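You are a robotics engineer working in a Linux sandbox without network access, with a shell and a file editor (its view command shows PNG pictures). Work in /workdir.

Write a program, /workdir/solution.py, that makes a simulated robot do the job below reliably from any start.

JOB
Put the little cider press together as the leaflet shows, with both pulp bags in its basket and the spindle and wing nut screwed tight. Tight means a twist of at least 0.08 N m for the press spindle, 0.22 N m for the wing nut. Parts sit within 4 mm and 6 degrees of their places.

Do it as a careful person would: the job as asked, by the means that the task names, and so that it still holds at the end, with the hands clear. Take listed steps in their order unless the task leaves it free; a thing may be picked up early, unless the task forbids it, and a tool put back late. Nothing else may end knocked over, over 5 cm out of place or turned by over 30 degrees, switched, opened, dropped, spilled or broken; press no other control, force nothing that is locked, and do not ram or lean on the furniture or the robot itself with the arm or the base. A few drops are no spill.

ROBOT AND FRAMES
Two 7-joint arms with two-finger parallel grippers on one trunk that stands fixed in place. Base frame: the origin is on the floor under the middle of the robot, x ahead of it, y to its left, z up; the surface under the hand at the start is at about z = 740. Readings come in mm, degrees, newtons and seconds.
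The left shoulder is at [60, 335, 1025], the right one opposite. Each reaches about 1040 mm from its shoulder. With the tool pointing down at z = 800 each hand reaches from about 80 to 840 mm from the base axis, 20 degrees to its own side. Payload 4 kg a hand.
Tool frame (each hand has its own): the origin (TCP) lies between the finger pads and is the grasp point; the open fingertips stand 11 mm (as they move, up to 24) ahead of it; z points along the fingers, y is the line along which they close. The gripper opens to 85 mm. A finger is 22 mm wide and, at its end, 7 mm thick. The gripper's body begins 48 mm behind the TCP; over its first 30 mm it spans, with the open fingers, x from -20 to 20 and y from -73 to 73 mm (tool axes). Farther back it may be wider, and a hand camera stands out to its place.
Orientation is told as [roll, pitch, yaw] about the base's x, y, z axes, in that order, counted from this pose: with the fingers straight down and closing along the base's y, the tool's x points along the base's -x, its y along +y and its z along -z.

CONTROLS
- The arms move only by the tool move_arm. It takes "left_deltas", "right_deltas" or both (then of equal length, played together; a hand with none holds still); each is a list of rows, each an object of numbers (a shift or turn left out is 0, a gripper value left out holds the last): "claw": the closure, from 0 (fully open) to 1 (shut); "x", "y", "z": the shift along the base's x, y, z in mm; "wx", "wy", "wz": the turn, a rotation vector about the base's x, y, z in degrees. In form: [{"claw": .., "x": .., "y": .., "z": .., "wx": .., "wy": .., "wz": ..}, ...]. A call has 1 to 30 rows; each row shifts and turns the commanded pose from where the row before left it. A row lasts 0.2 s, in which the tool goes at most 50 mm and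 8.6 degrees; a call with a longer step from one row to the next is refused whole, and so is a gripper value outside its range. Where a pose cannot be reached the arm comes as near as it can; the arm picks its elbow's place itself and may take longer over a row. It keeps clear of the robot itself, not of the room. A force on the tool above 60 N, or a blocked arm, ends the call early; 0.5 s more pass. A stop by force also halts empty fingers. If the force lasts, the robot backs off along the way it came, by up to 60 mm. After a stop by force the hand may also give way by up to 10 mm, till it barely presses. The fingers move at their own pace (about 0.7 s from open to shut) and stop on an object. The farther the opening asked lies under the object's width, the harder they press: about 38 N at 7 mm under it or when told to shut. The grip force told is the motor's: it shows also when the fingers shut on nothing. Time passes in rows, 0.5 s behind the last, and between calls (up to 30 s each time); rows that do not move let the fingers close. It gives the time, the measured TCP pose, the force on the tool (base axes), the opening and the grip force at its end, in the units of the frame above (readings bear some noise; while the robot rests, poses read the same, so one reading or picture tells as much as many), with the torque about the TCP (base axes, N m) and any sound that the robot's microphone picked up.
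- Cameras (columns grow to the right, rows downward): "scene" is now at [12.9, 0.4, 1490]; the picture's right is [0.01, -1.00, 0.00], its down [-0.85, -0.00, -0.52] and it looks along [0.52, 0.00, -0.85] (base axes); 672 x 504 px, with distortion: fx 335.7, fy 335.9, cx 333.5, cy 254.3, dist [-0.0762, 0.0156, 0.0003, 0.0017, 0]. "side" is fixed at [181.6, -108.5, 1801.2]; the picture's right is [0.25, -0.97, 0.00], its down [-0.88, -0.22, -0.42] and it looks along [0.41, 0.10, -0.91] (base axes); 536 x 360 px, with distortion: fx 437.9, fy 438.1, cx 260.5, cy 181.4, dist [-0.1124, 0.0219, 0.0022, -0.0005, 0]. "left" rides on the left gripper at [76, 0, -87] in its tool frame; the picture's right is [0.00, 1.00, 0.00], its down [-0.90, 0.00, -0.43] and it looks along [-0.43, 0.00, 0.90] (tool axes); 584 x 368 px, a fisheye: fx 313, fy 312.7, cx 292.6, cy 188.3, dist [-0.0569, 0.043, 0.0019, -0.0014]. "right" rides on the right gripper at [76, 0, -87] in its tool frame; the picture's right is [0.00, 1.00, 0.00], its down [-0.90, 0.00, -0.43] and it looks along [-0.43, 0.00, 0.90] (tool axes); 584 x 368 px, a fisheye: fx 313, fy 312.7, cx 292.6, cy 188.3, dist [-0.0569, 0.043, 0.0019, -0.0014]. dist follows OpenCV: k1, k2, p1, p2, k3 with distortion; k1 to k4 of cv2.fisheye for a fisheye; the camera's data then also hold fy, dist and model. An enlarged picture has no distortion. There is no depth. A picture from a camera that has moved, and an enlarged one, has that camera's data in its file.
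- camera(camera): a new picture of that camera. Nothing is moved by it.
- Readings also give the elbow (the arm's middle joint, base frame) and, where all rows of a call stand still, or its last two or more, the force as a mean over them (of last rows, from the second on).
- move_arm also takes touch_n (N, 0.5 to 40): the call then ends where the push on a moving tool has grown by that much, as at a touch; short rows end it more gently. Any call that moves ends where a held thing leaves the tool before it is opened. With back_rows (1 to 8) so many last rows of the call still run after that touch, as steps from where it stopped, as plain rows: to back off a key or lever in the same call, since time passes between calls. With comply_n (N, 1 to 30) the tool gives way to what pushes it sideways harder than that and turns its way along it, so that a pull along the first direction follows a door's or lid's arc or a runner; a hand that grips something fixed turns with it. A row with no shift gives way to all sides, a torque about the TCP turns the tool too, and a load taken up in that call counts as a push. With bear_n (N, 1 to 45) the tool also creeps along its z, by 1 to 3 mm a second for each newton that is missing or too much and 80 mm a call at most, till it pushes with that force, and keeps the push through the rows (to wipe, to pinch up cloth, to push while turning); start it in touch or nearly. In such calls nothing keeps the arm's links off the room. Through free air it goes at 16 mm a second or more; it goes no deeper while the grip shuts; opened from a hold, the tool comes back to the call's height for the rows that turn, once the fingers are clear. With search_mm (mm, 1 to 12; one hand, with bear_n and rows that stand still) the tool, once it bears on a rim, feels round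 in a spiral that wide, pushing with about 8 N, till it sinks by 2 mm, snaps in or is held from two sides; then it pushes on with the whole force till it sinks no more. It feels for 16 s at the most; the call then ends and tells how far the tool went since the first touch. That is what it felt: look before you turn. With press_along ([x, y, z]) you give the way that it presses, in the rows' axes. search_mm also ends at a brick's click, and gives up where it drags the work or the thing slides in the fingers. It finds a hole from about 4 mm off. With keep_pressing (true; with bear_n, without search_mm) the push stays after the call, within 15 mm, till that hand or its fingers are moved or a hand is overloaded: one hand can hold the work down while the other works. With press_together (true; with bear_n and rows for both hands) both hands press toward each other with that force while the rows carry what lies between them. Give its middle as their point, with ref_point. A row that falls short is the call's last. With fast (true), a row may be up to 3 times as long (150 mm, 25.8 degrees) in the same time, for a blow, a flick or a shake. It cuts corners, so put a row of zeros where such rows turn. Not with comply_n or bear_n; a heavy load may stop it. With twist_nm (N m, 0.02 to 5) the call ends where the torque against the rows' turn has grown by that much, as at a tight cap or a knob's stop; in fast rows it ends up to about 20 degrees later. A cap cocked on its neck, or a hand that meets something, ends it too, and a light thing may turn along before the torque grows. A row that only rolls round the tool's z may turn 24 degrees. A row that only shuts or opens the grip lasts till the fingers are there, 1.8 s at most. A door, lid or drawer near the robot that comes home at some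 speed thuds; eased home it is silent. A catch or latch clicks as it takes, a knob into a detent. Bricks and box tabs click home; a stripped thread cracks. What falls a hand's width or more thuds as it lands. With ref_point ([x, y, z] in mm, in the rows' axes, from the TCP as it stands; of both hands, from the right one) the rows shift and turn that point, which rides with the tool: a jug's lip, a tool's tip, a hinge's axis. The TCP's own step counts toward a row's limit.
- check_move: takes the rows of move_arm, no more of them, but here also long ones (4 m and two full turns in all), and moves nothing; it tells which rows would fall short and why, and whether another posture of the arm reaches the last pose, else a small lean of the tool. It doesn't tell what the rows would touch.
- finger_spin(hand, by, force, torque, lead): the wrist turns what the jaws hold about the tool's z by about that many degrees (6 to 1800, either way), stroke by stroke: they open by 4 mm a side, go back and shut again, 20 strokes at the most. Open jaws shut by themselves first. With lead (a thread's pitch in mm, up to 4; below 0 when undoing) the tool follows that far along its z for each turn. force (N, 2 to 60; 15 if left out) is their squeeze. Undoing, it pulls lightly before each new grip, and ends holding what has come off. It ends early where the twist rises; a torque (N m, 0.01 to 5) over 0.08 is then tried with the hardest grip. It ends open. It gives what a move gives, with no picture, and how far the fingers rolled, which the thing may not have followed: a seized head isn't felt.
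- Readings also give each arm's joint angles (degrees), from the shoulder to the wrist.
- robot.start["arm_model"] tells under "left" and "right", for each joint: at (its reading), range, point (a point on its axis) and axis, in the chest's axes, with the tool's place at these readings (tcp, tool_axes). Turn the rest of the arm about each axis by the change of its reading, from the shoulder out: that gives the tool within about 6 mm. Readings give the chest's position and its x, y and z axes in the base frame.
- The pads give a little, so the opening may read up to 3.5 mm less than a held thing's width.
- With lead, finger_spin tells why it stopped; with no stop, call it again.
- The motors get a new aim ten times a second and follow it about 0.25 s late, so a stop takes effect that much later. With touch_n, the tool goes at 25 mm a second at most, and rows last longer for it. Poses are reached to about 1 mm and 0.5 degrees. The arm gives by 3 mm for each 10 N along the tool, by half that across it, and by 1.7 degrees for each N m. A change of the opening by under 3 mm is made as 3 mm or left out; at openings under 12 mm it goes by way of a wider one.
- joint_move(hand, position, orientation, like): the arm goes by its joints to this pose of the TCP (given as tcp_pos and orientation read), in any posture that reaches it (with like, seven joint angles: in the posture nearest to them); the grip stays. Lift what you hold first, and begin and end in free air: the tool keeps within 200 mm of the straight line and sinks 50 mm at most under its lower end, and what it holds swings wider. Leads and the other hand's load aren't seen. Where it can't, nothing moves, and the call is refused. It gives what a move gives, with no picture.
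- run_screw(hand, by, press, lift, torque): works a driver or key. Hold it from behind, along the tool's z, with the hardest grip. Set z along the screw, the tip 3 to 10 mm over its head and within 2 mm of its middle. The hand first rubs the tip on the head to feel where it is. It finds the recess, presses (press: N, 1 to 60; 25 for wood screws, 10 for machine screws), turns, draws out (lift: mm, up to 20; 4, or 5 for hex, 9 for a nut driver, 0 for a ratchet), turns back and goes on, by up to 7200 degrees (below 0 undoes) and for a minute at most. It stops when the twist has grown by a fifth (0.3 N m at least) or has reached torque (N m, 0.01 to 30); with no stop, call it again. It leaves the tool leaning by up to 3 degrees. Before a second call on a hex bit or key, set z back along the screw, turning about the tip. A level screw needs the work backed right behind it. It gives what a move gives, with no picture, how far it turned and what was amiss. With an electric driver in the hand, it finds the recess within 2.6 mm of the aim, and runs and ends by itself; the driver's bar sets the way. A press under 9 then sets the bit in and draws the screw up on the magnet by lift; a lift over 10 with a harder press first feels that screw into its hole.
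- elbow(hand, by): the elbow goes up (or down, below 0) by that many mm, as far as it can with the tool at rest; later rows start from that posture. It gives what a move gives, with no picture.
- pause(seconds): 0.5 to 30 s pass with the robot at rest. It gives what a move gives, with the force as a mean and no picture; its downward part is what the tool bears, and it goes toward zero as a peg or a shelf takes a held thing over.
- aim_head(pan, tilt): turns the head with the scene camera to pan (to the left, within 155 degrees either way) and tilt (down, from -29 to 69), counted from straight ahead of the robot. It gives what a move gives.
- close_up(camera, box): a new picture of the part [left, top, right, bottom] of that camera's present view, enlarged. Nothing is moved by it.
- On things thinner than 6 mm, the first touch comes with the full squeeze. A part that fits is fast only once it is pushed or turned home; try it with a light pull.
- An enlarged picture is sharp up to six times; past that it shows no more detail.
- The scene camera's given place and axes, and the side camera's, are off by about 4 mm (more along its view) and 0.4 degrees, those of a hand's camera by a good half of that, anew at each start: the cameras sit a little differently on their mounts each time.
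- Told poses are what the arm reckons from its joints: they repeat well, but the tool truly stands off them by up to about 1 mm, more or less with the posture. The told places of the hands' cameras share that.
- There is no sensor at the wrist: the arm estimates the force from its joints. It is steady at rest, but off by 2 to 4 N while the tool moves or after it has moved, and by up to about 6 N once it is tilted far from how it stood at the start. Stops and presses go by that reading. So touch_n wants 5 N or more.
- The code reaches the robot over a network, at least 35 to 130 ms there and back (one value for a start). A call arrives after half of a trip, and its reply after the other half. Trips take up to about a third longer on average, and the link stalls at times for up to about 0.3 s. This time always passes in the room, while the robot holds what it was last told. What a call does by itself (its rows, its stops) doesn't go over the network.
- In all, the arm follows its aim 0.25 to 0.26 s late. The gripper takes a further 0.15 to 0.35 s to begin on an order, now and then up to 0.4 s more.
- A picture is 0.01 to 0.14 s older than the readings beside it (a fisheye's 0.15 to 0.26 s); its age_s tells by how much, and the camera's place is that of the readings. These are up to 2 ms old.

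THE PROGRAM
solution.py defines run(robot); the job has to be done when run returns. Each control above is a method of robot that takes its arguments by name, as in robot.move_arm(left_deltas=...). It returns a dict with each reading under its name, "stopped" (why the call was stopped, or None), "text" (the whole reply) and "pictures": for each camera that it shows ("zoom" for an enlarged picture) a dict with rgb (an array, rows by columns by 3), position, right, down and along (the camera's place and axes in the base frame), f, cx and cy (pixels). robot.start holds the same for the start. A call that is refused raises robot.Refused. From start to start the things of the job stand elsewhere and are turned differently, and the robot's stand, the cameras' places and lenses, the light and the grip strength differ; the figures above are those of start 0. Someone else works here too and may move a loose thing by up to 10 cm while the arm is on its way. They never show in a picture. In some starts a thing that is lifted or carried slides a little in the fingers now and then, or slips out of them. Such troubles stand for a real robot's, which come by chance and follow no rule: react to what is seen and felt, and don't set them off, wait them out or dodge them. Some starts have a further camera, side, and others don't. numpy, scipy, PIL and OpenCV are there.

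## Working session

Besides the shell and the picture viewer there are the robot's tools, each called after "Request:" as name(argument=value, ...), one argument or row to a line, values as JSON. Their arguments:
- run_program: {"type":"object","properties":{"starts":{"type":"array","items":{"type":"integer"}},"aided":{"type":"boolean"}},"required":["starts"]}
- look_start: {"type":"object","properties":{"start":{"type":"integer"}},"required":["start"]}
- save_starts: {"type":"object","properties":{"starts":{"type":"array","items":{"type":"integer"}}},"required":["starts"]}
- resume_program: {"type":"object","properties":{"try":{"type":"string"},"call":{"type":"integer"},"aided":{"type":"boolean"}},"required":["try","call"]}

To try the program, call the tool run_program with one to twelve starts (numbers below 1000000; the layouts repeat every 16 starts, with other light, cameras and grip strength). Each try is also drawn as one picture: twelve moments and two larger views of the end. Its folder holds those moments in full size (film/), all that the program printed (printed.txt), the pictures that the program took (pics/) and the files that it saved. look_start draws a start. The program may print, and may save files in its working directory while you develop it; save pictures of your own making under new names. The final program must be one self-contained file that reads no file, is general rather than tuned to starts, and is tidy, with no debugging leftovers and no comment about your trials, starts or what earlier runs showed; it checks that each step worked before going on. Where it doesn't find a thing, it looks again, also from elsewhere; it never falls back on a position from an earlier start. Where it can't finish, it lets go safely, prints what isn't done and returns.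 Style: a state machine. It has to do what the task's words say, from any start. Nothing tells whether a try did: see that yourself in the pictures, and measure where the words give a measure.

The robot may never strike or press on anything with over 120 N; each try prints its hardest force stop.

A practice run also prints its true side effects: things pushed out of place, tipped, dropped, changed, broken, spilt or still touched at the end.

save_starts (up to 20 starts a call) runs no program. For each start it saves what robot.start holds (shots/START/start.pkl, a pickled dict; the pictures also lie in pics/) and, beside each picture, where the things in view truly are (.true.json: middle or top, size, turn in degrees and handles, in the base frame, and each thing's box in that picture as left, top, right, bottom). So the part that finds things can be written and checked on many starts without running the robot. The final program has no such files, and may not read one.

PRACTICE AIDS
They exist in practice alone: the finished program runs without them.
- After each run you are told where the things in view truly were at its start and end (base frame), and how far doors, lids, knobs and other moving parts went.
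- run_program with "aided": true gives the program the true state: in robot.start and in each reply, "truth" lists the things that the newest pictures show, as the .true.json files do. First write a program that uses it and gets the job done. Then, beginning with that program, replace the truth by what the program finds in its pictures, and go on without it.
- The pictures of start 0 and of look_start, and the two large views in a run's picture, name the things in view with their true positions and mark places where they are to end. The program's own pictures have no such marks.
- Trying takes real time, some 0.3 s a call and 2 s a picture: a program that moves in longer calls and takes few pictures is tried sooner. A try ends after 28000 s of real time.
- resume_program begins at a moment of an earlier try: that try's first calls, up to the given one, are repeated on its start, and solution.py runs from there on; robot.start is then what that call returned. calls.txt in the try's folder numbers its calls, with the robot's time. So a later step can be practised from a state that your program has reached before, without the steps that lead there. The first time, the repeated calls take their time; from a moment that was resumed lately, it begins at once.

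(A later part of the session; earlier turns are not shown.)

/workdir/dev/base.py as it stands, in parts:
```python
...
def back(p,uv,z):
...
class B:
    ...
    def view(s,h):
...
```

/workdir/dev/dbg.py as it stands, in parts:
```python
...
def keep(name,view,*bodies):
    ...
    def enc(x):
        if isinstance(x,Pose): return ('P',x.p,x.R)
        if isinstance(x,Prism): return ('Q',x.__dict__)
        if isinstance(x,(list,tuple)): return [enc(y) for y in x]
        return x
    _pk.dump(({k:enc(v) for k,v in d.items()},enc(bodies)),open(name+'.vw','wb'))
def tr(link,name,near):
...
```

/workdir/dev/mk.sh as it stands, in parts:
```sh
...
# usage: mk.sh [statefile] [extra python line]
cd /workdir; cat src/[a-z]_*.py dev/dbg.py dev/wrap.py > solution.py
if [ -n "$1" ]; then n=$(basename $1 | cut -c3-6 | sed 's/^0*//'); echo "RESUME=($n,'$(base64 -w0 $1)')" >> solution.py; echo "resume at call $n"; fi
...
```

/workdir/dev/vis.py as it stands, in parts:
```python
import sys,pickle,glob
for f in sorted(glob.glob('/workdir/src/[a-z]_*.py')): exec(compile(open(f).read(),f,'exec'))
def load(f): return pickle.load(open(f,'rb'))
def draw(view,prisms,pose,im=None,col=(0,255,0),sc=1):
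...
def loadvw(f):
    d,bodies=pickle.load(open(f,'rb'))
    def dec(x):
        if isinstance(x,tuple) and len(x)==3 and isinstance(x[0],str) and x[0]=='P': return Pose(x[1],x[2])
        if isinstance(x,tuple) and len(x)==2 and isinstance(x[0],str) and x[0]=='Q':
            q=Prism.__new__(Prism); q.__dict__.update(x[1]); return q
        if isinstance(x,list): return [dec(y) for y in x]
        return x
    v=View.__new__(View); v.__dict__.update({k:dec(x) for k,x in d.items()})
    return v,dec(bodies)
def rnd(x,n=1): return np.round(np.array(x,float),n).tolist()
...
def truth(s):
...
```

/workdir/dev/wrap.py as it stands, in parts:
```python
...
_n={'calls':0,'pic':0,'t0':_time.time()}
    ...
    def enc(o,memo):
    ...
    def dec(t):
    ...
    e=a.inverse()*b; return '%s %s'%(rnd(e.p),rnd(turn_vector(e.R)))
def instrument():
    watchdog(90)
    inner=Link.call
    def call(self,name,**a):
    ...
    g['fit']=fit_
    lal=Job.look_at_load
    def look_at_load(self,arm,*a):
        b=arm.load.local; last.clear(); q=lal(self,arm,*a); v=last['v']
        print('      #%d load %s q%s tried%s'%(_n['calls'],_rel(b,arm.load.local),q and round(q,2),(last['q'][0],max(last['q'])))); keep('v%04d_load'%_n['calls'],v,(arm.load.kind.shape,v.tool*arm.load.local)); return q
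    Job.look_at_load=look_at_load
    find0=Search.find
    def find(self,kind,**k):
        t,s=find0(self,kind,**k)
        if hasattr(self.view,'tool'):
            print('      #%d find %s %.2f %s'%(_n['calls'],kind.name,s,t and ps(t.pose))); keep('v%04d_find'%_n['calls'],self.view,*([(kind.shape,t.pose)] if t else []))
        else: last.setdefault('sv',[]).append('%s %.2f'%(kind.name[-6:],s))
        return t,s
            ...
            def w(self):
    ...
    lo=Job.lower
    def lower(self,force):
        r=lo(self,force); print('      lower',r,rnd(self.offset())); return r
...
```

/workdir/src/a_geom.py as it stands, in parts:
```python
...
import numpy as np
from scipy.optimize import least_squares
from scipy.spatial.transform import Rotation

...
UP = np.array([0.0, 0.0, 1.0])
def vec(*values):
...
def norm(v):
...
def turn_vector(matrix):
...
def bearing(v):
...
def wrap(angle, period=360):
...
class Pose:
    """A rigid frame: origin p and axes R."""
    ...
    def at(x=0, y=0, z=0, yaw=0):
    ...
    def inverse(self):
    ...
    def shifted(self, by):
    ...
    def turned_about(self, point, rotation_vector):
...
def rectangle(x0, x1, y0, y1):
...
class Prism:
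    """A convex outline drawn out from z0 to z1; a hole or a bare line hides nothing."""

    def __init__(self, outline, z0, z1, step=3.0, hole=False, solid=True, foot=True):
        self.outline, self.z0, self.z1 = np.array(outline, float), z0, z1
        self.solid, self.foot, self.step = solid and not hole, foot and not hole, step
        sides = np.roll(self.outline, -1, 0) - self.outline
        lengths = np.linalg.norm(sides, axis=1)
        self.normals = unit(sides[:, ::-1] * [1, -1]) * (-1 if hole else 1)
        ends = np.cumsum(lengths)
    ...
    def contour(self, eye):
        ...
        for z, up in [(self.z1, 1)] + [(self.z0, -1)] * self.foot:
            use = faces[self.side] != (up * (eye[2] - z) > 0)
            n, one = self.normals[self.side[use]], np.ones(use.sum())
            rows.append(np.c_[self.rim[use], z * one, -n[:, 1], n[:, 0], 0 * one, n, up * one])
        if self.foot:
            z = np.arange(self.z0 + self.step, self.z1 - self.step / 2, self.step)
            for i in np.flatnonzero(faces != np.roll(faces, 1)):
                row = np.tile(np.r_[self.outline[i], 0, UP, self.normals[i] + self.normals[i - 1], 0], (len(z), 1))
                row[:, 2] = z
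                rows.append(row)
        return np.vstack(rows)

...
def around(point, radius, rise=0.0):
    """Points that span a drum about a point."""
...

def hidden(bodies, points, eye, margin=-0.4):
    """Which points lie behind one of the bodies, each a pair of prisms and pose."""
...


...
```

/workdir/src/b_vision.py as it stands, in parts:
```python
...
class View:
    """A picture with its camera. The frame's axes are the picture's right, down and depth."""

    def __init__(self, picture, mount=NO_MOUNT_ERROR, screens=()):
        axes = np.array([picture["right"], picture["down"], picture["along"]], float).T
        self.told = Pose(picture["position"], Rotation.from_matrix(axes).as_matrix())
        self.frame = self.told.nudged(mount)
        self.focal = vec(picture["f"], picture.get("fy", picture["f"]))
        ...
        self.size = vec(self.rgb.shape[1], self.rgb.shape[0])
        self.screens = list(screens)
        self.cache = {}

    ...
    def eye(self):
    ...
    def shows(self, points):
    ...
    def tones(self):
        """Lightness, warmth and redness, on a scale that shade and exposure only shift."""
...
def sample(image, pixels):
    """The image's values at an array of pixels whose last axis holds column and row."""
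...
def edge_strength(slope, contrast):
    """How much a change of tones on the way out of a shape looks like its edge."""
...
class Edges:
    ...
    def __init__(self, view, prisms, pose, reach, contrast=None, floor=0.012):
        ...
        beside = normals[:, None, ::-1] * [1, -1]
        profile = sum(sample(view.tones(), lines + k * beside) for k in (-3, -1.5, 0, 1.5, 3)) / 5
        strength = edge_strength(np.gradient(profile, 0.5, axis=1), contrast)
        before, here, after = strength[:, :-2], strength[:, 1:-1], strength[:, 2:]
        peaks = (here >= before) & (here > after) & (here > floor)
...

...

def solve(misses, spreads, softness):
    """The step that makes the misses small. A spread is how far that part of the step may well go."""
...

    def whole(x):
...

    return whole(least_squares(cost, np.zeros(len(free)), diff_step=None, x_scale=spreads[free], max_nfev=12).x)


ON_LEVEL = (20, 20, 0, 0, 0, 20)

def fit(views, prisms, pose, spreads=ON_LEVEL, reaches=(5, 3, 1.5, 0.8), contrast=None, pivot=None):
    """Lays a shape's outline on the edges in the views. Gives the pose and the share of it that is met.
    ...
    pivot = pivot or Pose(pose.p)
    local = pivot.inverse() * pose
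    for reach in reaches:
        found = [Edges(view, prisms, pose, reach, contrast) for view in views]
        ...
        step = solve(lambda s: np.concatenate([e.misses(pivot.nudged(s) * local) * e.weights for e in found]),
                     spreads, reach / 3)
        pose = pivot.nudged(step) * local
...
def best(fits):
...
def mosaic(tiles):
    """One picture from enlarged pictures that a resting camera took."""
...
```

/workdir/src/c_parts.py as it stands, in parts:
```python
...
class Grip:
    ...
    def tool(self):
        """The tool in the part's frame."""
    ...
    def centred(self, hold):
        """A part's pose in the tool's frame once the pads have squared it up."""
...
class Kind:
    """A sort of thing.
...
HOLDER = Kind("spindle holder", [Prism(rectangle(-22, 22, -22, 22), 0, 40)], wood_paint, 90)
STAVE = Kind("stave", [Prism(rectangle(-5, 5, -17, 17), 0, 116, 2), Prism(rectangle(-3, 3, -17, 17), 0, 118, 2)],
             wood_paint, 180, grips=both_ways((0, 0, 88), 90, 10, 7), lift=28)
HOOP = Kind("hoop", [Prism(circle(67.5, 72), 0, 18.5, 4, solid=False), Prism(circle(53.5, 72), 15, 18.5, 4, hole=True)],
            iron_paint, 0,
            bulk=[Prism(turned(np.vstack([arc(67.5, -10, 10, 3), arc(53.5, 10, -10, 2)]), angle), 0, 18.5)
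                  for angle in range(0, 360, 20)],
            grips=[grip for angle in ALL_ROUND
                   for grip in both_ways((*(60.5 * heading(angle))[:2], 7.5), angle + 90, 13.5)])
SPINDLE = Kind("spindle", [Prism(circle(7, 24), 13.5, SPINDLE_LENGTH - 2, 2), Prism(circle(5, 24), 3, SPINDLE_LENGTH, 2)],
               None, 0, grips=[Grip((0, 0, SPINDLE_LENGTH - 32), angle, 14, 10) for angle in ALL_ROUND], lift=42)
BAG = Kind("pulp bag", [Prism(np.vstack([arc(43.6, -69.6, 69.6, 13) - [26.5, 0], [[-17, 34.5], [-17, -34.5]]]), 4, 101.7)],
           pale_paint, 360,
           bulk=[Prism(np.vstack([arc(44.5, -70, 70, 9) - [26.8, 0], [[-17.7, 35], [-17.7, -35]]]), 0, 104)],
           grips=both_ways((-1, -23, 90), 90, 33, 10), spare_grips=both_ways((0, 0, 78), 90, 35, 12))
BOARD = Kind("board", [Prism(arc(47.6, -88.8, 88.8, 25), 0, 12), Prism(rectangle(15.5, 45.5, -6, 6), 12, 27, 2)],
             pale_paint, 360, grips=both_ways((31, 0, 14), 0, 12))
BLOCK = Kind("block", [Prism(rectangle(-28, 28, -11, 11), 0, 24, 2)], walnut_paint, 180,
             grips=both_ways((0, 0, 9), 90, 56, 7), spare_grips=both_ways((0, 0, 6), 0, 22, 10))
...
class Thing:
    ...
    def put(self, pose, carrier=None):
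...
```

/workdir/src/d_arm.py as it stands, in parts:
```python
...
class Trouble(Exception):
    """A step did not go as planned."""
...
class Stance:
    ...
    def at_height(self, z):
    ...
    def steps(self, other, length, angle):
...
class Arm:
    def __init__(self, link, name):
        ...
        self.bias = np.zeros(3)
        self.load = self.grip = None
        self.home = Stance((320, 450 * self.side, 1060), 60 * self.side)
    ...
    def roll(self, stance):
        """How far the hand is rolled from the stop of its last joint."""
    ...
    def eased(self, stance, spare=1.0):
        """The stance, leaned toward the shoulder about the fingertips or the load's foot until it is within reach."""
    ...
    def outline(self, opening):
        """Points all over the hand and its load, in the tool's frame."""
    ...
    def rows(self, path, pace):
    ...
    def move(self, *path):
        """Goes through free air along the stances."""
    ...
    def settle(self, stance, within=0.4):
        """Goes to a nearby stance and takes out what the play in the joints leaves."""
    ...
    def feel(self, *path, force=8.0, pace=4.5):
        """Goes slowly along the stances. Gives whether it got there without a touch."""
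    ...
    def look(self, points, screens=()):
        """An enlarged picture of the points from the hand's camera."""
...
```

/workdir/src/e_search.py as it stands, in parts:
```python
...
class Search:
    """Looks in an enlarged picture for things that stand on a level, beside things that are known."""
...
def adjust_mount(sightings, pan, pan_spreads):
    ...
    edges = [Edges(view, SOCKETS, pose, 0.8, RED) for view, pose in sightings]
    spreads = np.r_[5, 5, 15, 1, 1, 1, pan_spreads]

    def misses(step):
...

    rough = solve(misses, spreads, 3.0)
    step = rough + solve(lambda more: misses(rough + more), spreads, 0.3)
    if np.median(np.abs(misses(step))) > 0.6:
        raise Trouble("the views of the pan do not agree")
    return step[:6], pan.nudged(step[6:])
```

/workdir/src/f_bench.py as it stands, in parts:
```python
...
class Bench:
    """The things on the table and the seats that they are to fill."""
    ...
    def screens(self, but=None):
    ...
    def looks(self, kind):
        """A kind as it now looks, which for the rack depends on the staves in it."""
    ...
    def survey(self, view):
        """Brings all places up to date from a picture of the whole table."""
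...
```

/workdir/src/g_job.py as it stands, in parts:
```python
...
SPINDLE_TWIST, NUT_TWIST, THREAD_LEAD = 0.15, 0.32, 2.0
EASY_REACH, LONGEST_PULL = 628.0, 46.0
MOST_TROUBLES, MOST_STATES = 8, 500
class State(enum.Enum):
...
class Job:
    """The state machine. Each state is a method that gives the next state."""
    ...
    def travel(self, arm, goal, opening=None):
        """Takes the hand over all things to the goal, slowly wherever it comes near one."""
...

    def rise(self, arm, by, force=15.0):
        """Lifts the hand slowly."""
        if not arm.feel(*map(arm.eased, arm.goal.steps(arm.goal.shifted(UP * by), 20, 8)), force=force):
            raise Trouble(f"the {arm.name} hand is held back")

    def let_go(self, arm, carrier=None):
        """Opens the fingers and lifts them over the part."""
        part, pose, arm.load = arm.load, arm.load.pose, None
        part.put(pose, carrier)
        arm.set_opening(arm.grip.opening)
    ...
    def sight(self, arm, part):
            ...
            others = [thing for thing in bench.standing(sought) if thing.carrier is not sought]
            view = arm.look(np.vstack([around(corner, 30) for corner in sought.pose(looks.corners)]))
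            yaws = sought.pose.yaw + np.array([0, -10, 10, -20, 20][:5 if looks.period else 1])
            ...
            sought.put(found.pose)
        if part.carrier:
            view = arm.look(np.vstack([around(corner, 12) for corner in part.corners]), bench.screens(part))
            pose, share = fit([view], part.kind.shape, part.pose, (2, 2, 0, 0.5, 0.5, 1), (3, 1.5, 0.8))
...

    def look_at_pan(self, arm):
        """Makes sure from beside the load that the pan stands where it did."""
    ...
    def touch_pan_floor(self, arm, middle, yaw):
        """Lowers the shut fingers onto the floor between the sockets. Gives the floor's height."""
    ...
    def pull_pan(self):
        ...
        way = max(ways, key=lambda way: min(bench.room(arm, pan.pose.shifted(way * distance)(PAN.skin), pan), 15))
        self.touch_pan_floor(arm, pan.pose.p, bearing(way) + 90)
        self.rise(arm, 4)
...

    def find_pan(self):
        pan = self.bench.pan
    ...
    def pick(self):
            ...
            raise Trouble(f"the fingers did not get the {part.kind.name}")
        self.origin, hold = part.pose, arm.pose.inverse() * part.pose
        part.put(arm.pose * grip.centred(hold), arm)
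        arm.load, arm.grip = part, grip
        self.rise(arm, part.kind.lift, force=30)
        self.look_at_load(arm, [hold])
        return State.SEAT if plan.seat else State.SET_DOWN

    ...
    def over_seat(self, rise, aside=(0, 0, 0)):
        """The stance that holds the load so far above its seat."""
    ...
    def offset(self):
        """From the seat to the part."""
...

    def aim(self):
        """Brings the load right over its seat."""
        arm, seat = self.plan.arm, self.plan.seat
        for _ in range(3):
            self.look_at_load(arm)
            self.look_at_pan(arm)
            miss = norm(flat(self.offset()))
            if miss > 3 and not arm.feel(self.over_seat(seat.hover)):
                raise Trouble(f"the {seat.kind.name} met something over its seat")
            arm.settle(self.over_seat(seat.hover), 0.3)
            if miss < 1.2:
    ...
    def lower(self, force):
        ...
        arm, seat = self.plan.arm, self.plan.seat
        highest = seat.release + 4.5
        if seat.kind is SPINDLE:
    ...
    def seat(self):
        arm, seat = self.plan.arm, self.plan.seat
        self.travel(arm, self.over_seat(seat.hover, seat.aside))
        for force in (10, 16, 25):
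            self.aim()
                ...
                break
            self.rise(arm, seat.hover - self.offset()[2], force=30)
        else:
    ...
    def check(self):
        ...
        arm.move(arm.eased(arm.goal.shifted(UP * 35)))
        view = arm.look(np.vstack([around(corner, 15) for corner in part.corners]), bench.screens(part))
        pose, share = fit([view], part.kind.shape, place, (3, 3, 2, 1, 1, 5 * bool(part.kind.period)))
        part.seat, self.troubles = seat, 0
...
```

```bash
cd /workdir && python3 - <<'E'
import re
def sub(f,a,b,n=1):
    s=open(f).read(); assert s.count(a)>=1,(f,a); open(f,'w').write(s.replace(a,b) if n==0 else s.replace(a,b,n))
A,B,C,D,G='src/a_geom.py','src/b_vision.py','src/c_parts.py','src/d_arm.py','src/g_job.py'
sub(A,'''    """A convex outline drawn out from z0 to z1; a hole or a bare line hides nothing."""

    def __init__(self, outline, z0, z1, step=3.0, hole=False, solid=True, foot=True):
        self.outline, self.z0, self.z1 = np.array(outline, float), z0, z1
        self.solid, self.foot, self.step = solid and not hole, foot and not hole, step
        sides = np.roll(self.outline, -1, 0) - self.outline
        lengths = np.linalg.norm(sides, axis=1)
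''','''    """A convex outline drawn out from z0 to z1, with points a step apart on its edges, most of them on one edge.

    A hole hides nothing, nor does a prism that is not solid. With creases, the whole rim of the top shows.
    """

    def __init__(self, outline, z0, z1, step=3.0, hole=False, solid=True, foot=True, creases=False, most=1000):
        self.outline, self.z0, self.z1 = np.array(outline, float), z0, z1
        self.solid, self.foot, self.creases = solid and not hole, foot and not hole, creases
        self.levels = np.linspace(z0, z1, 1 + min(round((z1 - z0) / step), most))[1:-1]
        sides = np.roll(self.outline, -1, 0) - self.outline
        lengths = np.linalg.norm(sides, axis=1).clip(None, most * step)
''')
sub(A,'''            use = faces[self.side] != (up * (eye[2] - z) > 0)
''','''            use = (faces[self.side] != (up * (eye[2] - z) > 0)) | (self.creases and z == self.z1)
''')
sub(A,'''            z = np.arange(self.z0 + self.step, self.z1 - self.step / 2, self.step)
            for i in np.flatnonzero(faces != np.roll(faces, 1)):
                row = np.tile(np.r_[self.outline[i], 0, UP, self.normals[i] + self.normals[i - 1], 0], (len(z), 1))
                row[:, 2] = z
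                rows.append(row)
''','''            for i in np.flatnonzero(faces != np.roll(faces, 1)):
                rest = np.r_[UP, self.normals[i] + self.normals[i - 1], 0]
                rows += [np.r_[self.outline[i], z, rest] for z in self.levels]
''')
sub(B,'''        self.screens = list(screens)
''','''        self.screens, self.twins = list(screens), []
''')
sub(B,'''    """A picture with its camera. The frame's axes are the picture's right, down and depth."""
''','''    """A picture with its camera. The frame's axes are the picture's right, down and depth.

    Screens are bodies that hide what lies behind them. Twins are the same view with the hand elsewhere; an edge
    counts only if they show it too, as they do for a thing in the fingers.
    """
''')
sub(B,'''        profile = sum(sample(view.tones(), lines + k * beside) for k in (-3, -1.5, 0, 1.5, 3)) / 5
        strength = edge_strength(np.gradient(profile, 0.5, axis=1), contrast)
''','''        profiles = [sum(sample(twin.tones(), lines + k * beside) for k in (-3, -1.5, 0, 1.5, 3)) / 5
                    for twin in [view, *view.twins]]
        strength = edge_strength(np.gradient(profiles, 0.5, axis=2), contrast).min(0)
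''')
sub(B,'''def solve(misses, spreads, softness):''','''def solve(misses, spreads, softness, start=None):''')
sub(B,'''    return whole(least_squares(cost, np.zeros(len(free)), diff_step=None, x_scale=spreads[free], max_nfev=12).x)
''','''    first = np.zeros(len(free)) if start is None else start[free]
    return whole(least_squares(cost, first, x_scale=spreads[free], max_nfev=12).x)
''')
sub(B,'''    local = pivot.inverse() * pose
    for reach''','''    local, step = pivot.inverse() * pose, None
    for reach''')
sub(B,'''                     spreads, reach / 3)''','''                     spreads, reach / 3, step)''')
sub('src/e_search.py','''    rough = solve(misses, spreads, 3.0)
    step = rough + solve(lambda more: misses(rough + more), spreads, 0.3)
''','''    step = solve(misses, spreads, 0.3, solve(misses, spreads, 3.0))
''')
sub(C,'''STAVE = Kind("stave", [Prism(rectangle(-5, 5, -17, 17), 0, 116, 2), Prism(rectangle(-3, 3, -17, 17), 0, 118, 2)],
             wood_paint, 180, grips''','''STAVE = Kind("stave", [Prism(rectangle(-5, 5, -17, 17), 0, 115.5, 1, most=12),
                       Prism(rectangle(-3.4, 3.4, -15.4, 15.4), 115.5, 118, 0.7, foot=False, creases=True, most=10)],
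             wood_paint, 180, bulk=[Prism(rectangle(-5, 5, -17, 17), 0, 118)], grips''')
E
cat dev/t8.py; cat dev/t7.py; ls runs/022_start16 | head -30
```

```text
exec(open('/workdir/dev/vis.py').read())
import time
rng=np.random.default_rng(0)
for d,P0 in (('006_start8',Pose.at(588,103,740,-16)),('006_start4',Pose.at(518,112,740,-175)),('006_start13',Pose.at(580,43,740,-89))):
  for h in 'LR':
    G=P0*Pose.at(*rng.uniform(-12,12,2),0,rng.uniform(-12,12)); S=[]; t0=time.time(); o=[]
    for i in range(0,8,2):
        v=View(load(f'/workdir/runs/{d}/cal{h}{i}.pkl')); p,q=match_pan(v,G,(0,8,-8)); o.append('%s %.2f'%(rnd(np.r_[p.p-P0.p,wrap(p.yaw-P0.yaw)],0),q))
        if q>.65: S.append((v,p))
    m,p=adjust_mount(S,Pose.at(*S[0][1].p[:2],740,S[0][1].yaw),(20,20,0,0,0,10))
    print(d,h,'%.1fs'%(time.time()-t0),o,rnd(m,2),ps(p),round(face_spout([v for v,_ in S],p*Pose.at(yaw=90)).yaw))
exec(open('/workdir/dev/vis.py').read())
import time
ims=[]
for f in sorted(glob.glob('/workdir/runs/022_start*/mosaic.pkl')):
    s=int(f.split('start')[1].split('/')[0]); v=View(load(f)); t0=time.time(); B=Bench(); B.survey(v); im=v.rgb[:,:,::-1].copy()
    for th in B.things: draw(v,th.kind.shape,th.pose,im)
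    part=B.of(BAG)[0]; sp=B.free_spots(part)
    for i,p in enumerate(sp[:25]): cv2.circle(im,tuple(v.project(p).astype(int)),6 if i==0 else 3,(0,0,255),-1)
    print(s,'%.0fs'%(time.time()-t0),[k.name for k in (PAN,RACK,LEAFLET,HOLDER)+LOOSE_KINDS if B.lacks(k)],[ps(Pose(t.pose.p,t.pose.R@LEAFLET.rest.R.T)) for t in B.of(LEAFLET)],len(sp),rnd(v.clutter(np.array(sp[:25:4]),55),3))
    ims.append(cv2.resize(im[:,200:1380],(885,380)))
cv2.imwrite('/tmp/a.png',np.vstack([np.hstack(ims[i:i+2]) for i in range(0,6,2)])); cv2.imwrite('/tmp/b.png',np.vstack([np.hstack(ims[i:i+2]) for i in range(6,12,2)]))
calls.txt
film
film.png
mosaic.pkl
mosaic.png
pics
printed.txt
solution.py
```

```bash
cd /workdir && python3 - <<'E'
def sub(f,a,b,n=1):
    s=open(f).read(); assert s.count(a)>=1,(f,a); open(f,'w').write(s.replace(a,b) if n==0 else s.replace(a,b,n))
def between(f,a,b,new):
    s=open(f).read(); i=s.index(a); j=s.index(b,i); open(f,'w').write(s[:i]+new+s[j:])
A,B,C,D,G='src/a_geom.py','src/b_vision.py','src/c_parts.py','src/d_arm.py','src/g_job.py'
between(G,'    def rise(self','    def let_go','''    def rise(self, arm, by, force=15.0):
        """Lifts the hand slowly."""
        top = arm.goal.p[2] + by
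        for _ in range(2):
            if arm.feel(*map(arm.eased, arm.goal.steps(arm.goal.at_height(top), 20, 8)), force=force):
                return
        raise Trouble(f"the {arm.name} hand is held back")

''')
between(G,'        if part.carrier:\n            view = arm.look','    def look_at_pan','''        if part.kind is SPINDLE and part.carrier:
            view = arm.look(margin_round(part.corners, 12), bench.screens(part))
            part.put(fit([view], SPINDLE.shape, part.pose, (0.7, 0.7, 0, 0.7, 0.7, 0), (4, 2, 1))[0], part.carrier)

    def look_at_load(self, arm):
        """Finds out how the part lies in the fingers, where it may have slid."""
        load = arm.load
        span = margin_round(arm.hold(load.kind.corners), 14)
        twin = arm.look(arm.pose(span))
        arm.move(arm.eased(arm.goal.shifted(UP * 15 + 2 * arm.goal.pose.R[:, 1])))
        view = arm.look(arm.pose(span), self.bench.screens())
        view.twins.append(twin)

        def attempt(hold, spreads, reaches):
            return fit([view], load.kind.shape, view.tool * hold, spreads, reaches, pivot=view.tool * Pose.at(z=10))

        pose, share = attempt(arm.hold, (0.7, 0.2, 0.3, 0.2, 0.5, 0.3), (2, 1.2, 0.7))
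        slid = [arm.hold.turned_about(vec(0, 0, 10), (0, tilt, 0)).shifted(UP * down)
                for down in (0, 5, 10) for tilt in (0, -4, 4, -8, 8)]
        other, other_share = best(attempt(hold, (3, 0.2, 3, 0.2, 3, 0.3), (4, 2, 1.2, 0.7)) for hold in slid)
        if other_share > share + 0.12:
            pose, arm.hold = other, view.tool.inverse() * other
        load.put(pose, arm)

''')
sub(G,"view = arm.look(np.vstack([around(corner, 30) for corner in sought.pose(looks.corners)]))","view = arm.look(margin_round(sought.pose(looks.corners), 30))")
sub(A,'''def hidden(bodies''','''def margin_round(points, margin):
    """The points, each shifted by the margin along every axis and back."""
    return (points[:, None] + margin * np.vstack([np.eye(3), -np.eye(3)])).reshape(-1, 3)


def hidden(bodies''')
between(G,'        self.touch_pan_floor(arm, pan.pose.p, bearing(way) + 90)','    def find_pan','''        self.touch_pan_floor(arm, pan.pose.p, bearing(way))
        self.rise(arm, 4)
        start, target = arm.goal, pan.pose.shifted(way * distance)
        for _ in range(3):
            short = (target.p - arm.pose(vec(0, 0, 20))) @ way + FINGER_TO_PAN_AXIS
            if short < 1.5 or not arm.feel(arm.goal.shifted(way * short), force=40):
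                break
        pan.put(target)
        arm.feel(arm.eased(start.shifted(way * (distance + 15))), force=40)
        self.rise(arm, 35)
        return State.FIND_PAN

''')
sub(G,"EASY_REACH, LONGEST_PULL = 628.0, 46.0","EASY_REACH, LONGEST_PULL, FINGER_TO_PAN_AXIS = 628.0, 46.0, 36.0")
sub(G,'''        self.origin, hold = part.pose, arm.pose.inverse() * part.pose
        part.put(arm.pose * grip.centred(hold), arm)
        arm.load, arm.grip = part, grip
        self.rise(arm, part.kind.lift, force=30)
        self.look_at_load(arm, [hold])
''','''        self.origin = part.pose
        arm.load, arm.grip, arm.hold = part, grip, grip.centred(arm.pose.inverse() * part.pose)
        part.put(arm.pose * arm.hold, arm)
        self.rise(arm, part.kind.lift, force=30)
''')
sub(D,"self.load = self.grip = None","self.load = self.grip = self.hold = None")
between(G,'    def aim(self)','    def lower','''    def aim(self):
        """Brings the load right over its seat."""
        arm, seat = self.plan.arm, self.plan.seat
        self.look_at_load(arm)
        self.look_at_pan(arm)
        if not arm.feel(self.over_seat(seat.hover, seat.aside), self.over_seat(seat.hover)):
            raise Trouble(f"the {seat.kind.name} met something over its seat")
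        arm.settle(self.over_seat(seat.hover), 0.3)

''')
sub(G,'''        self.travel(arm, self.over_seat(seat.hover, seat.aside))
''','''        self.travel(arm, self.over_seat(seat.hover + 10, seat.aside))
''')
sub(G,"self.rise(arm, seat.hover - self.offset()[2], force=30)","self.rise(arm, seat.hover + 5 - self.offset()[2], force=30)")
sub(G,"highest = seat.release + 4.5","highest = seat.release + (9 if seat.kind is STAVE else 4.5)")
sub(G,"view = arm.look(np.vstack([around(corner, 15) for corner in part.corners]), bench.screens(part))","view = arm.look(margin_round(part.corners, 15), bench.screens(part))")
sub(G,"(3, 3, 2, 1, 1, 5 * bool(part.kind.period)))","(1, 1, 1, 0.5, 0.5, 2 * bool(part.kind.period)), (3, 1.5, 0.8))")
W='dev/wrap.py'
between(W,"    lal=Job.look_at_load","    find0=Search.find",'''    lal=Job.look_at_load
    def look_at_load(self,arm,*a):
        b=arm.hold; last.clear(); lal(self,arm,*a); v=last['v']; L=arm.load; piv=Pose.at(z=10)
        e=piv.inverse()*L.local*b.inverse()*piv
        print('      #%d load %s %s q%s %s'%(_n['calls'],rnd(e.p),rnd(turn_vector(e.R)),(last['q'][0],max(last['q'][1:])),cmp(self.link,L))); keep('v%04d_load'%_n['calls'],v,(L.kind.shape,v.tool*L.local),(L.kind.shape,v.tool*b))
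    Job.look_at_load=look_at_load
    ck=Job.check
    def check(self):
        r=ck(self); print('      seated',cmp(self.link,self.plan.part)); return r
    Job.check=check
''')
sub(W,"def instrument():",'''def cmp(link,th):
    t=tr(link,th.kind.name.split()[-1],th.middle) if th.kind in (STAVE,HOOP,BAG,BOARD,BLOCK) else None
    if not t: return ''
    return 'TRUE-est %s yaw %.0f tilt %.0f/%.1f'%(rnd(np.array(t[0])-th.middle,0),wrap(t[1]+90*(th.kind is STAVE)-th.pose.yaw,th.kind.period or 1),t[2],th.pose.tilt)
def instrument():''')
sub('dev/dbg.py',"        if isinstance(x,Prism): return ('Q',x.__dict__)\n","        if isinstance(x,Prism): return ('Q',x.__dict__)\n        if isinstance(x,View): return ('V',{k:enc(v) for k,v in dict(x.__dict__,cache={}).items()})\n")
sub('dev/vis.py',"        if isinstance(x,list): return","        if isinstance(x,tuple) and len(x)==2 and isinstance(x[0],str) and x[0]=='V':\n            w=View.__new__(View); w.__dict__.update({k:dec(y) for k,y in x[1].items()}); return w\n        if isinstance(x,list): return")
sub('dev/vis.py',"q=Prism.__new__(Prism); q.__dict__.update(x[1]); return q","q=Prism.__new__(Prism); q.creases=False; q.levels=[]; q.__dict__.update(x[1]); return q")
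sub('dev/vis.py',"v=View.__new__(View); v.__dict__","v=View.__new__(View); v.twins=[]; v.__dict__")
E
cat > /tmp/q2.py <<'E'
exec(open('/workdir/dev/vis.py').read())
v0,b0=loadvw('/workdir/runs/023_start8/v0049_load.vw'); hold0=v0.tool.inverse()*b0[0][1]
g=[g for g in STAVE.grips if abs(g.tool.inverse().R[0,1]-hold0.R[0,1])<.5][0]; hold=g.tool.inverse()
ims=[]
for n in (49,55,62,71,78):
    v,b=loadvw('/workdir/runs/023_start8/v%04d_load.vw'%n); piv=Pose.at(z=10)
    p,q=fit([v],STAVE.shape,v.tool*hold,(0.7,0.2,0.3,0.2,0.5,0.3),(2,1.2,.7),pivot=v.tool*piv)
    e=piv.inverse()*v.tool.inverse()*p*hold.inverse()*piv; print(n,rnd(e.p,2),rnd(turn_vector(e.R),2),round(q,2),rnd((v.tool.inverse()*p).p,2))
    ims.append(draw(v,STAVE.shape,p))
cv2.imwrite('/tmp/m.png',np.hstack([i[:,150:430] for i in ims]))
E
timeout 100 python3 /tmp/q2.py; timeout 200 python3 dev/t8.py | cut -c1-250
```

```text
49 [0.79, 0.4, 0.34] [0.06, -0.62, -0.04] 1.0 [-0.32, 0.28, 112.33]
55 [0.83, 0.38, 0.3] [0.11, -0.66, -0.06] 1.0 [-0.33, 0.19, 112.28]
62 [0.91, 0.42, 0.07] [0.13, -0.69, -0.03] 1.0 [-0.31, 0.19, 112.05]
71 [0.82, 0.38, 0.04] [-0.04, -0.91, -0.02] 1.0 [-0.8, 0.45, 112.02]
78 [0.84, 0.35, 0.08] [0.1, -0.85, 0.02] 1.0 [-0.68, 0.18, 112.05]
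006_start8 L 2.2s ['[5.0, 2.0, -5.0, 0.0] 0.93', '[4.0, 1.0, -6.0, 0.0] 0.94', '[1.0, 3.0, -4.0, 0.0] 0.96', '[0.0, 2.0, -5.0, -0.0] 0.55'] [3.01, -1.72, -5.1, -0.3, -0.38, -0.26] (589.1 103.8 740.0 yaw -15.6 tilt 0.0) -151
006_start8 R 0.8s ['[-3.0, 5.0, 6.0, 0.0] 0.89', '[-4.0, 5.0, 6.0, 0.0] 0.98', '[3.0, 5.0, 8.0, 0.0] 0.92', '[3.0, 1.0, 9.0, 0.0] 0.96'] [0.73, 1.05, 8.71, -0.15, 0.03, -0.73] (588.7 105.4 740.0 yaw -15.1 tilt 0.0) 120
006_start4 L 1.5s ['[1.0, 2.0, -5.0, 0.0] 0.95', '[2.0, 3.0, -4.0, 0.0] 0.91', '[0.0, -1.0, -4.0, 0.0] 0.97', '[2.0, -1.0, -3.0, 0.0] 0.96'] [-0.74, 1.36, -4.21, 0.16, -0.11, 0.89] (518.8 111.9 740.0 yaw -175.6 tilt 0.0) -41
006_start4 R 1.3s ['[-1.0, 1.0, 0.0, 0.0] 0.94', '[-1.0, -0.0, -2.0, 0.0] 0.99', '[0.0, 3.0, 0.0, 0.0] 0.97', '[2.0, 1.0, 1.0, 0.0] 0.97'] [1.96, -0.51, 0.75, -0.4, -0.16, 0.65] (518.2 113.0 740.0 yaw -175.6 tilt 0.0) -41
006_start13 L 1.5s ['[1.0, 3.0, -1.0, 0.0] 0.97', '[2.0, 3.0, -1.0, 0.0] 0.94', '[-2.0, -3.0, 4.0, -3.0] 0.32', '[1.0, 0.0, -2.0, 0.0] 0.96'] [-0.46, -1.53, -1.61, -0.2, -0.11, 0.45] (580.7 44.4 740.0 yaw -89.1 tilt 0.0) 46
006_start13 R 0.3s ['[3.0, 1.0, -2.0, 0.0] 0.95', '[2.0, 1.0, -3.0, 0.0] 0.97', '[1.0, -1.0, -1.0, 0.0] 0.97', '[-2.0, -1.0, -2.0, 0.0] 0.96'] [-1.45, -1.6, -1.94, -0.17, -0.13, -0.83] (580.0 43.4 740.0 yaw -87.9 tilt 0.0) -88
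```

View /tmp/m.png

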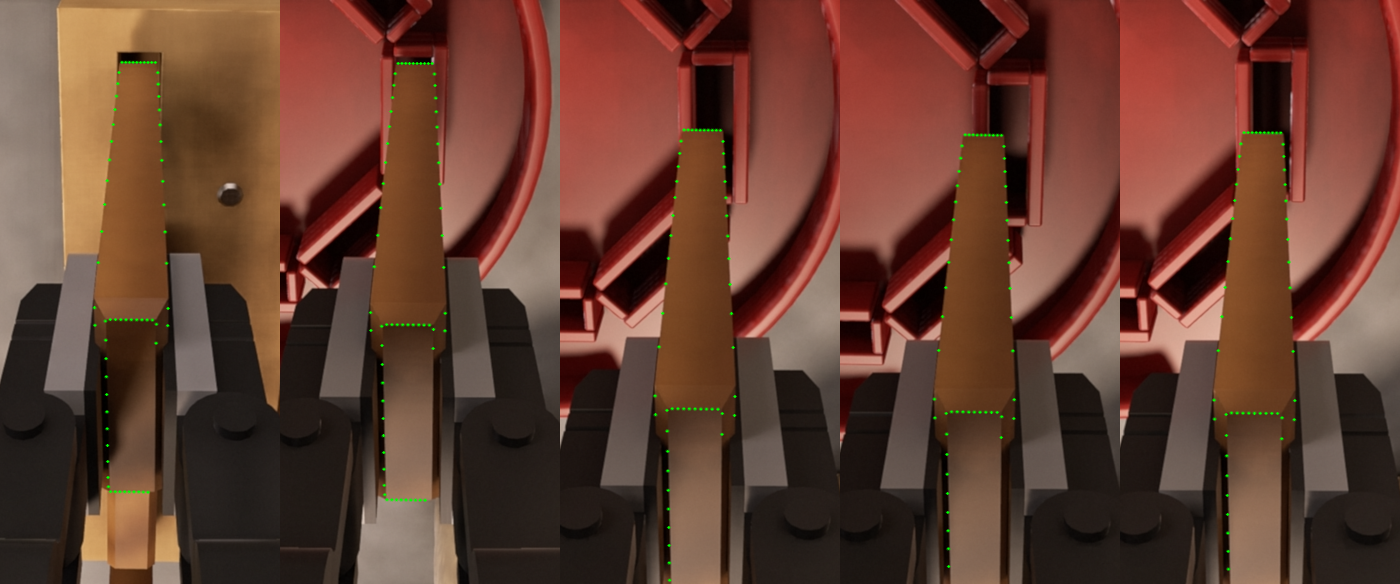

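```bash
cd /workdir && python3 - <<'E'
def sub(f,a,b,n=1):
    s=open(f).read(); assert s.count(a)>=1,(f,a); open(f,'w').write(s.replace(a,b) if n==0 else s.replace(a,b,n))
sub('src/e_search.py',"np.r_[5, 5, 15, 1, 1, 1, pan_spreads]","np.r_[2.5, 2.5, 6, 0.25, 0.25, 0.25, pan_spreads]")
sub('src/e_search.py',"step = solve(misses, spreads, 0.3, solve(misses, spreads, 3.0))","step = solve(misses, spreads, 5.0)")
sub('src/e_search.py',"> 0.6:\n        raise Trouble(\"the views","> 0.8:\n        raise Trouble(\"the views")
E
timeout 200 python3 dev/t8.py | cut -c1-250; echo; sed 's#/workdir/src/#/tmp/src_bak2/#' dev/vis.py > /tmp/vis_old.py; sed 's#/workdir/dev/vis.py#/tmp/vis_old.py#' dev/t8.py > /tmp/t8old.py; timeout 200 python3 /tmp/t8old.py | cut -c1-250
```

```text
006_start8 L 2.3s ['[5.0, 2.0, -5.0, 0.0] 0.93', '[4.0, 1.0, -6.0, 0.0] 0.94', '[1.0, 3.0, -4.0, 0.0] 0.96', '[0.0, 2.0, -5.0, -0.0] 0.55'] [1.91, -0.89, -5.62, -0.12, -0.12, -0.17] (589.1 103.8 740.0 yaw -15.6 tilt 0.0) -151
006_start8 R 0.8s ['[-3.0, 5.0, 6.0, 0.0] 0.89', '[-4.0, 5.0, 6.0, 0.0] 0.98', '[3.0, 5.0, 8.0, 0.0] 0.92', '[3.0, 1.0, 9.0, 0.0] 0.96'] [0.73, 1.05, 8.25, -0.14, 0.02, -0.01] (588.8 105.4 740.0 yaw -15.8 tilt 0.0) 119
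006_start4 L 1.5s ['[1.0, 2.0, -5.0, 0.0] 0.95', '[2.0, 3.0, -4.0, 0.0] 0.91', '[0.0, -1.0, -4.0, 0.0] 0.97', '[2.0, -1.0, -3.0, 0.0] 0.96'] [-1.19, 1.25, -4.29, 0.18, -0.02, 0.32] (519.0 112.0 740.0 yaw -175.1 tilt 0.0) -40
006_start4 R 1.3s ['[-1.0, 1.0, 0.0, 0.0] 0.94', '[-1.0, -0.0, -2.0, 0.0] 0.99', '[0.0, 3.0, 0.0, 0.0] 0.97', '[2.0, 1.0, 1.0, 0.0] 0.97'] [1.56, 0.77, 0.53, -0.11, -0.06, 0.05] (518.4 112.8 740.0 yaw -175.0 tilt 0.0) -175
006_start13 L 1.5s ['[1.0, 3.0, -1.0, 0.0] 0.97', '[2.0, 3.0, -1.0, 0.0] 0.94', '[-2.0, -3.0, 4.0, -3.0] 0.32', '[1.0, 0.0, -2.0, 0.0] 0.96'] [-0.73, -0.31, -1.66, 0.07, -0.06, 0.08] (581.0 44.6 740.0 yaw -88.7 tilt 0.0) 46
006_start13 R 0.3s ['[3.0, 1.0, -2.0, 0.0] 0.95', '[2.0, 1.0, -3.0, 0.0] 0.97', '[1.0, -1.0, -1.0, 0.0] 0.97', '[-2.0, -1.0, -2.0, 0.0] 0.96'] [-1.58, -1.31, -1.98, -0.15, -0.11, -0.18] (579.9 43.5 740.0 yaw -88.5 tilt 0.0) 136

006_start8 L 1.4s ['[5.0, 2.0, -5.0, 0.0] 0.93', '[4.0, 1.0, -6.0, 0.0] 0.94', '[1.0, 3.0, -4.0, 0.0] 0.96', '[0.0, 2.0, -5.0, 0.0] 0.95'] [2.95, -3.02, -5.07, -0.66, -0.3, 0.15] (588.7 103.9 740.0 yaw -16.0 tilt 0.0) -151
006_start8 R 0.9s ['[-3.0, 5.0, 6.0, 0.0] 0.89', '[-4.0, 5.0, 6.0, 0.0] 0.98', '[3.0, 5.0, 8.0, 0.0] 0.92', '[3.0, 1.0, 9.0, 0.0] 0.96'] [0.74, 1.05, 8.71, -0.14, 0.03, -0.74] (588.7 105.4 740.0 yaw -15.1 tilt 0.0) 120
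006_start4 L 1.6s ['[1.0, 2.0, -5.0, 0.0] 0.95', '[2.0, 3.0, -4.0, 0.0] 0.91', '[0.0, -1.0, -4.0, 0.0] 0.97', '[2.0, -1.0, -3.0, 0.0] 0.96'] [-0.74, 1.35, -4.21, 0.16, -0.11, 0.89] (518.8 111.9 740.0 yaw -175.6 tilt 0.0) -41
006_start4 R 1.4s ['[-1.0, 1.0, 0.0, 0.0] 0.94', '[-1.0, -0.0, -2.0, 0.0] 0.99', '[0.0, 3.0, 0.0, 0.0] 0.98', '[2.0, 1.0, 1.0, 0.0] 0.97'] [1.96, -0.52, 0.75, -0.41, -0.16, 0.65] (518.2 113.0 740.0 yaw -175.6 tilt 0.0) -41
006_start13 L 1.6s ['[1.0, 3.0, -1.0, 0.0] 0.97', '[2.0, 3.0, -1.0, 0.0] 0.93', '[-2.0, -3.0, 4.0, -3.0] 0.32', '[1.0, 0.0, -2.0, 0.0] 0.96'] [-0.46, -1.55, -1.6, -0.21, -0.11, 0.46] (580.7 44.4 740.0 yaw -89.1 tilt 0.0) 46
006_start13 R 0.3s ['[3.0, 1.0, -2.0, 0.0] 0.95', '[2.0, 1.0, -3.0, 0.0] 0.97', '[1.0, -1.0, -1.0, 0.0] 0.97', '[-2.0, -1.0, -2.0, 0.0] 0.96'] [-1.46, -1.57, -1.94, -0.17, -0.13, -0.84] (580.0 43.4 740.0 yaw -87.9 tilt 0.0) -88
```

```bash
cd /workdir && python3 - <<'E'
def sub(f,a,b,n=1):
    s=open(f).read(); assert s.count(a)>=1,(f,a); open(f,'w').write(s.replace(a,b) if n==0 else s.replace(a,b,n))
def between(f,a,b,new):
    s=open(f).read(); i=s.index(a); j=s.index(b,i); open(f,'w').write(s[:i]+new+s[j:])
between('src/b_vision.py','def solve(','ON_LEVEL =','''def solve(misses, spreads, softness, start=None):
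    """The step that makes the misses small, heeding little those far over the softness.

    A spread is how far that part of the step may well go.
    """
    spreads = np.asarray(spreads, float)
    free = np.diag(spreads)[spreads > 0]
    x = np.zeros(len(free)) if start is None else start[spreads > 0] / spreads[spreads > 0]
    for _ in range(2):
        here = misses(x @ free)
        slopes = np.array([misses(x @ free + 0.001 * way) - here for way in free]) / 0.001
        base = here - x @ slopes
        for _ in range(12):
            weighted = slopes / (softness ** 2 + (base + x @ slopes) ** 2)
            x = np.linalg.solve(weighted @ slopes.T + np.eye(len(x)), -weighted @ base)
    return x @ free


''')
sub('src/a_geom.py','from scipy.optimize import least_squares\n','')
E
timeout 200 python3 dev/t8.py | cut -c1-250; timeout 100 python3 /tmp/q2.py
cat > dev/t9.py <<'E'
import sys
exec(open(sys.argv[1] if len(sys.argv)>1 else '/workdir/dev/vis.py').read())
import time
f0=Search.find; log=[]
def find(self,kind,**k):
    t,s=f0(self,kind,**k); log.append('%s %.2f'%(kind.name[-4:],s)); return t,s
Search.find=find
for f in sorted(glob.glob('/workdir/runs/022_start*/mosaic.pkl')):
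    s=int(f.split('start')[1].split('/')[0]); v=View(load(f)); t0=time.time(); B=Bench(); log.clear(); B.survey(v)
    T=truth(s); err=[]
    for n,p in T:
        c=[t for t in B.things if n in t.kind.name]
        if c:
            t=min(c,key=lambda t:norm(t.pose.p-p.p)); err.append(np.r_[(t.pose.p-p.p)[:2],wrap(t.pose.yaw-p.yaw,t.kind.period or 1)])
    err=np.array(err); err[:,:2]-=np.median(err[:,:2],0)
    print(s,'%.0fs'%(time.time()-t0),rnd(abs(err).max(0)),' '.join(log))
E
timeout 500 python3 dev/t9.py
```

```text
006_start8 L 0.8s ['[5.0, 2.0, -5.0, 0.0] 0.93', '[4.0, 1.0, -6.0, 0.0] 0.94', '[1.0, 3.0, -4.0, 0.0] 0.96', '[0.0, 2.0, -5.0, 0.0] 0.90'] [1.84, -1.09, -5.49, -0.23, -0.09, -0.12] (589.1 104.1 740.0 yaw -15.7 tilt 0.0) -151
006_start8 R 0.5s ['[-3.0, 5.0, 6.0, 0.0] 0.89', '[-4.0, 5.0, 6.0, 0.0] 0.98', '[3.0, 5.0, 8.0, 0.0] 0.92', '[3.0, 1.0, 9.0, 0.0] 0.96'] [0.74, 1.05, 8.26, -0.14, 0.02, -0.01] (588.8 105.4 740.0 yaw -15.8 tilt 0.0) 119
006_start4 L 0.9s ['[1.0, 2.0, -5.0, 0.0] 0.95', '[2.0, 3.0, -4.0, 0.0] 0.91', '[0.0, -1.0, -4.0, 0.0] 0.97', '[2.0, -1.0, -3.0, 0.0] 0.96'] [-1.2, 1.25, -4.28, 0.18, -0.02, 0.32] (519.0 112.0 740.0 yaw -175.1 tilt 0.0) -40
006_start4 R 0.7s ['[-1.0, 1.0, 0.0, 0.0] 0.95', '[-1.0, -0.0, -2.0, 0.0] 0.99', '[0.0, 3.0, 0.0, 0.0] 0.98', '[2.0, 1.0, 1.0, 0.0] 0.97'] [1.56, 0.77, 0.53, -0.11, -0.06, 0.05] (518.4 112.8 740.0 yaw -175.0 tilt 0.0) -175
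006_start13 L 0.8s ['[1.0, 3.0, -1.0, 0.0] 0.97', '[2.0, 3.0, -1.0, 0.0] 0.93', '[-2.0, -3.0, 5.0, -3.0] 0.33', '[1.0, 0.0, -2.0, 0.0] 0.96'] [-0.74, -0.31, -1.65, 0.07, -0.06, 0.08] (581.0 44.6 740.0 yaw -88.7 tilt 0.0) 46
006_start13 R 0.2s ['[3.0, 1.0, -2.0, 0.0] 0.94', '[2.0, 1.0, -3.0, 0.0] 0.97', '[1.0, -1.0, -1.0, 0.0] 0.97', '[-2.0, -1.0, -2.0, 0.0] 0.96'] [-1.59, -1.31, -1.99, -0.16, -0.11, -0.18] (579.9 43.5 740.0 yaw -88.5 tilt 0.0) 136
49 [0.79, 0.4, 0.34] [0.06, -0.62, -0.04] 1.0 [-0.32, 0.28, 112.33]
55 [0.83, 0.38, 0.3] [0.11, -0.66, -0.06] 1.0 [-0.33, 0.19, 112.28]
62 [0.91, 0.42, 0.07] [0.13, -0.69, -0.03] 1.0 [-0.31, 0.19, 112.05]
71 [0.82, 0.38, 0.04] [-0.04, -0.91, -0.02] 1.0 [-0.8, 0.45, 112.02]
78 [0.84, 0.35, 0.08] [0.1, -0.85, 0.02] 1.0 [-0.68, 0.18, 112.05]
16 4s [2.3, 7.9, 5.1] pan 1.71 rack 1.83  bag 1.82  bag 1.81 lder 1.77 hoop 1.59 oard 1.82 oard 1.78 lock 1.61 lock 1.57  nut 1.54 sher 1.37
17 4s [5.7, 3.9, 5.0] pan 1.60 rack 1.86  bag 1.84  bag 1.76 lder 1.56 hoop 1.83 oard 1.80 oard 1.70 lock 1.62 lock 1.38  nut 1.42 sher 1.37
18 4s [3.5, 5.4, 4.9] pan 1.71 rack 1.86  bag 1.88  bag 1.80 lder 1.75 hoop 1.60 oard 1.81 oard 1.75 lock 1.59 lock 1.55  nut 1.46 sher 1.28
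19 5s [4.3, 2.6, 9.0] pan 1.67 rack 1.92  bag 1.80  bag 1.79 lder 1.65 hoop 1.87 oard 1.79 oard 1.74 lock 1.61 lock 1.59  nut 1.50 sher 1.38
21 4s [312.5, 512.5, 21.6] pan 1.78 rack 1.76  bag 1.85  bag 1.75 lder 1.63 hoop 1.63 oard 1.83 oard 0.65 lock 1.64 lock 1.43  nut 1.40 sher 0.82
22 5s [4.6, 3.7, 2.8] pan 1.55 rack 1.92  bag 1.82  bag 1.76 lder 1.59 hoop 1.78 oard 1.88 oard 1.68 lock 1.74 lock 1.61  nut 1.71 sher 1.19
23 4s [4.9, 4.1, 3.2] pan 1.70 rack 1.91  bag 1.79  bag 1.73 lder 1.68 hoop 1.67 oard 1.90 oard 1.86 lock 1.64 lock 1.56  nut 1.60 sher 1.24
25 4s [215.9, 24.8, 46.6] pan 1.66 rack 1.88  bag 1.87  bag 1.79 lder 1.71 hoop 1.84 oard 1.86 oard 1.76 lock 1.58 lock 1.29  nut 1.32 sher 1.35
26 4s [8.1, 3.2, 5.9] pan 1.54 rack 1.91  bag 1.75  bag 1.59 lder 1.60 hoop 1.86 oard 1.84 oard 1.78 lock 1.83 lock 1.64  nut 1.48 sher 1.12
27 6s [5.8, 8.7, 4.5] pan 1.56 rack 1.88  bag 1.83  bag 1.76 lder 1.59 hoop 1.72 oard 1.86 oard 1.69 lock 1.71 lock 1.68  nut 1.46 sher 1.05
30 4s [9.9, 2.7, 5.5] pan 1.77 rack 1.92  bag 1.86  bag 1.82 lder 1.68 hoop 1.83 oard 1.78 oard 1.77 lock 1.63 lock 1.61  nut 1.31 sher 1.40
31 5s [3.1, 3.1, 4.0] pan 1.77 rack 1.87  bag 1.82  bag 1.75 lder 1.67 hoop 1.81 oard 1.89 oard 1.84 lock 1.70 lock 1.52  nut 1.22 sher 1.28
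```

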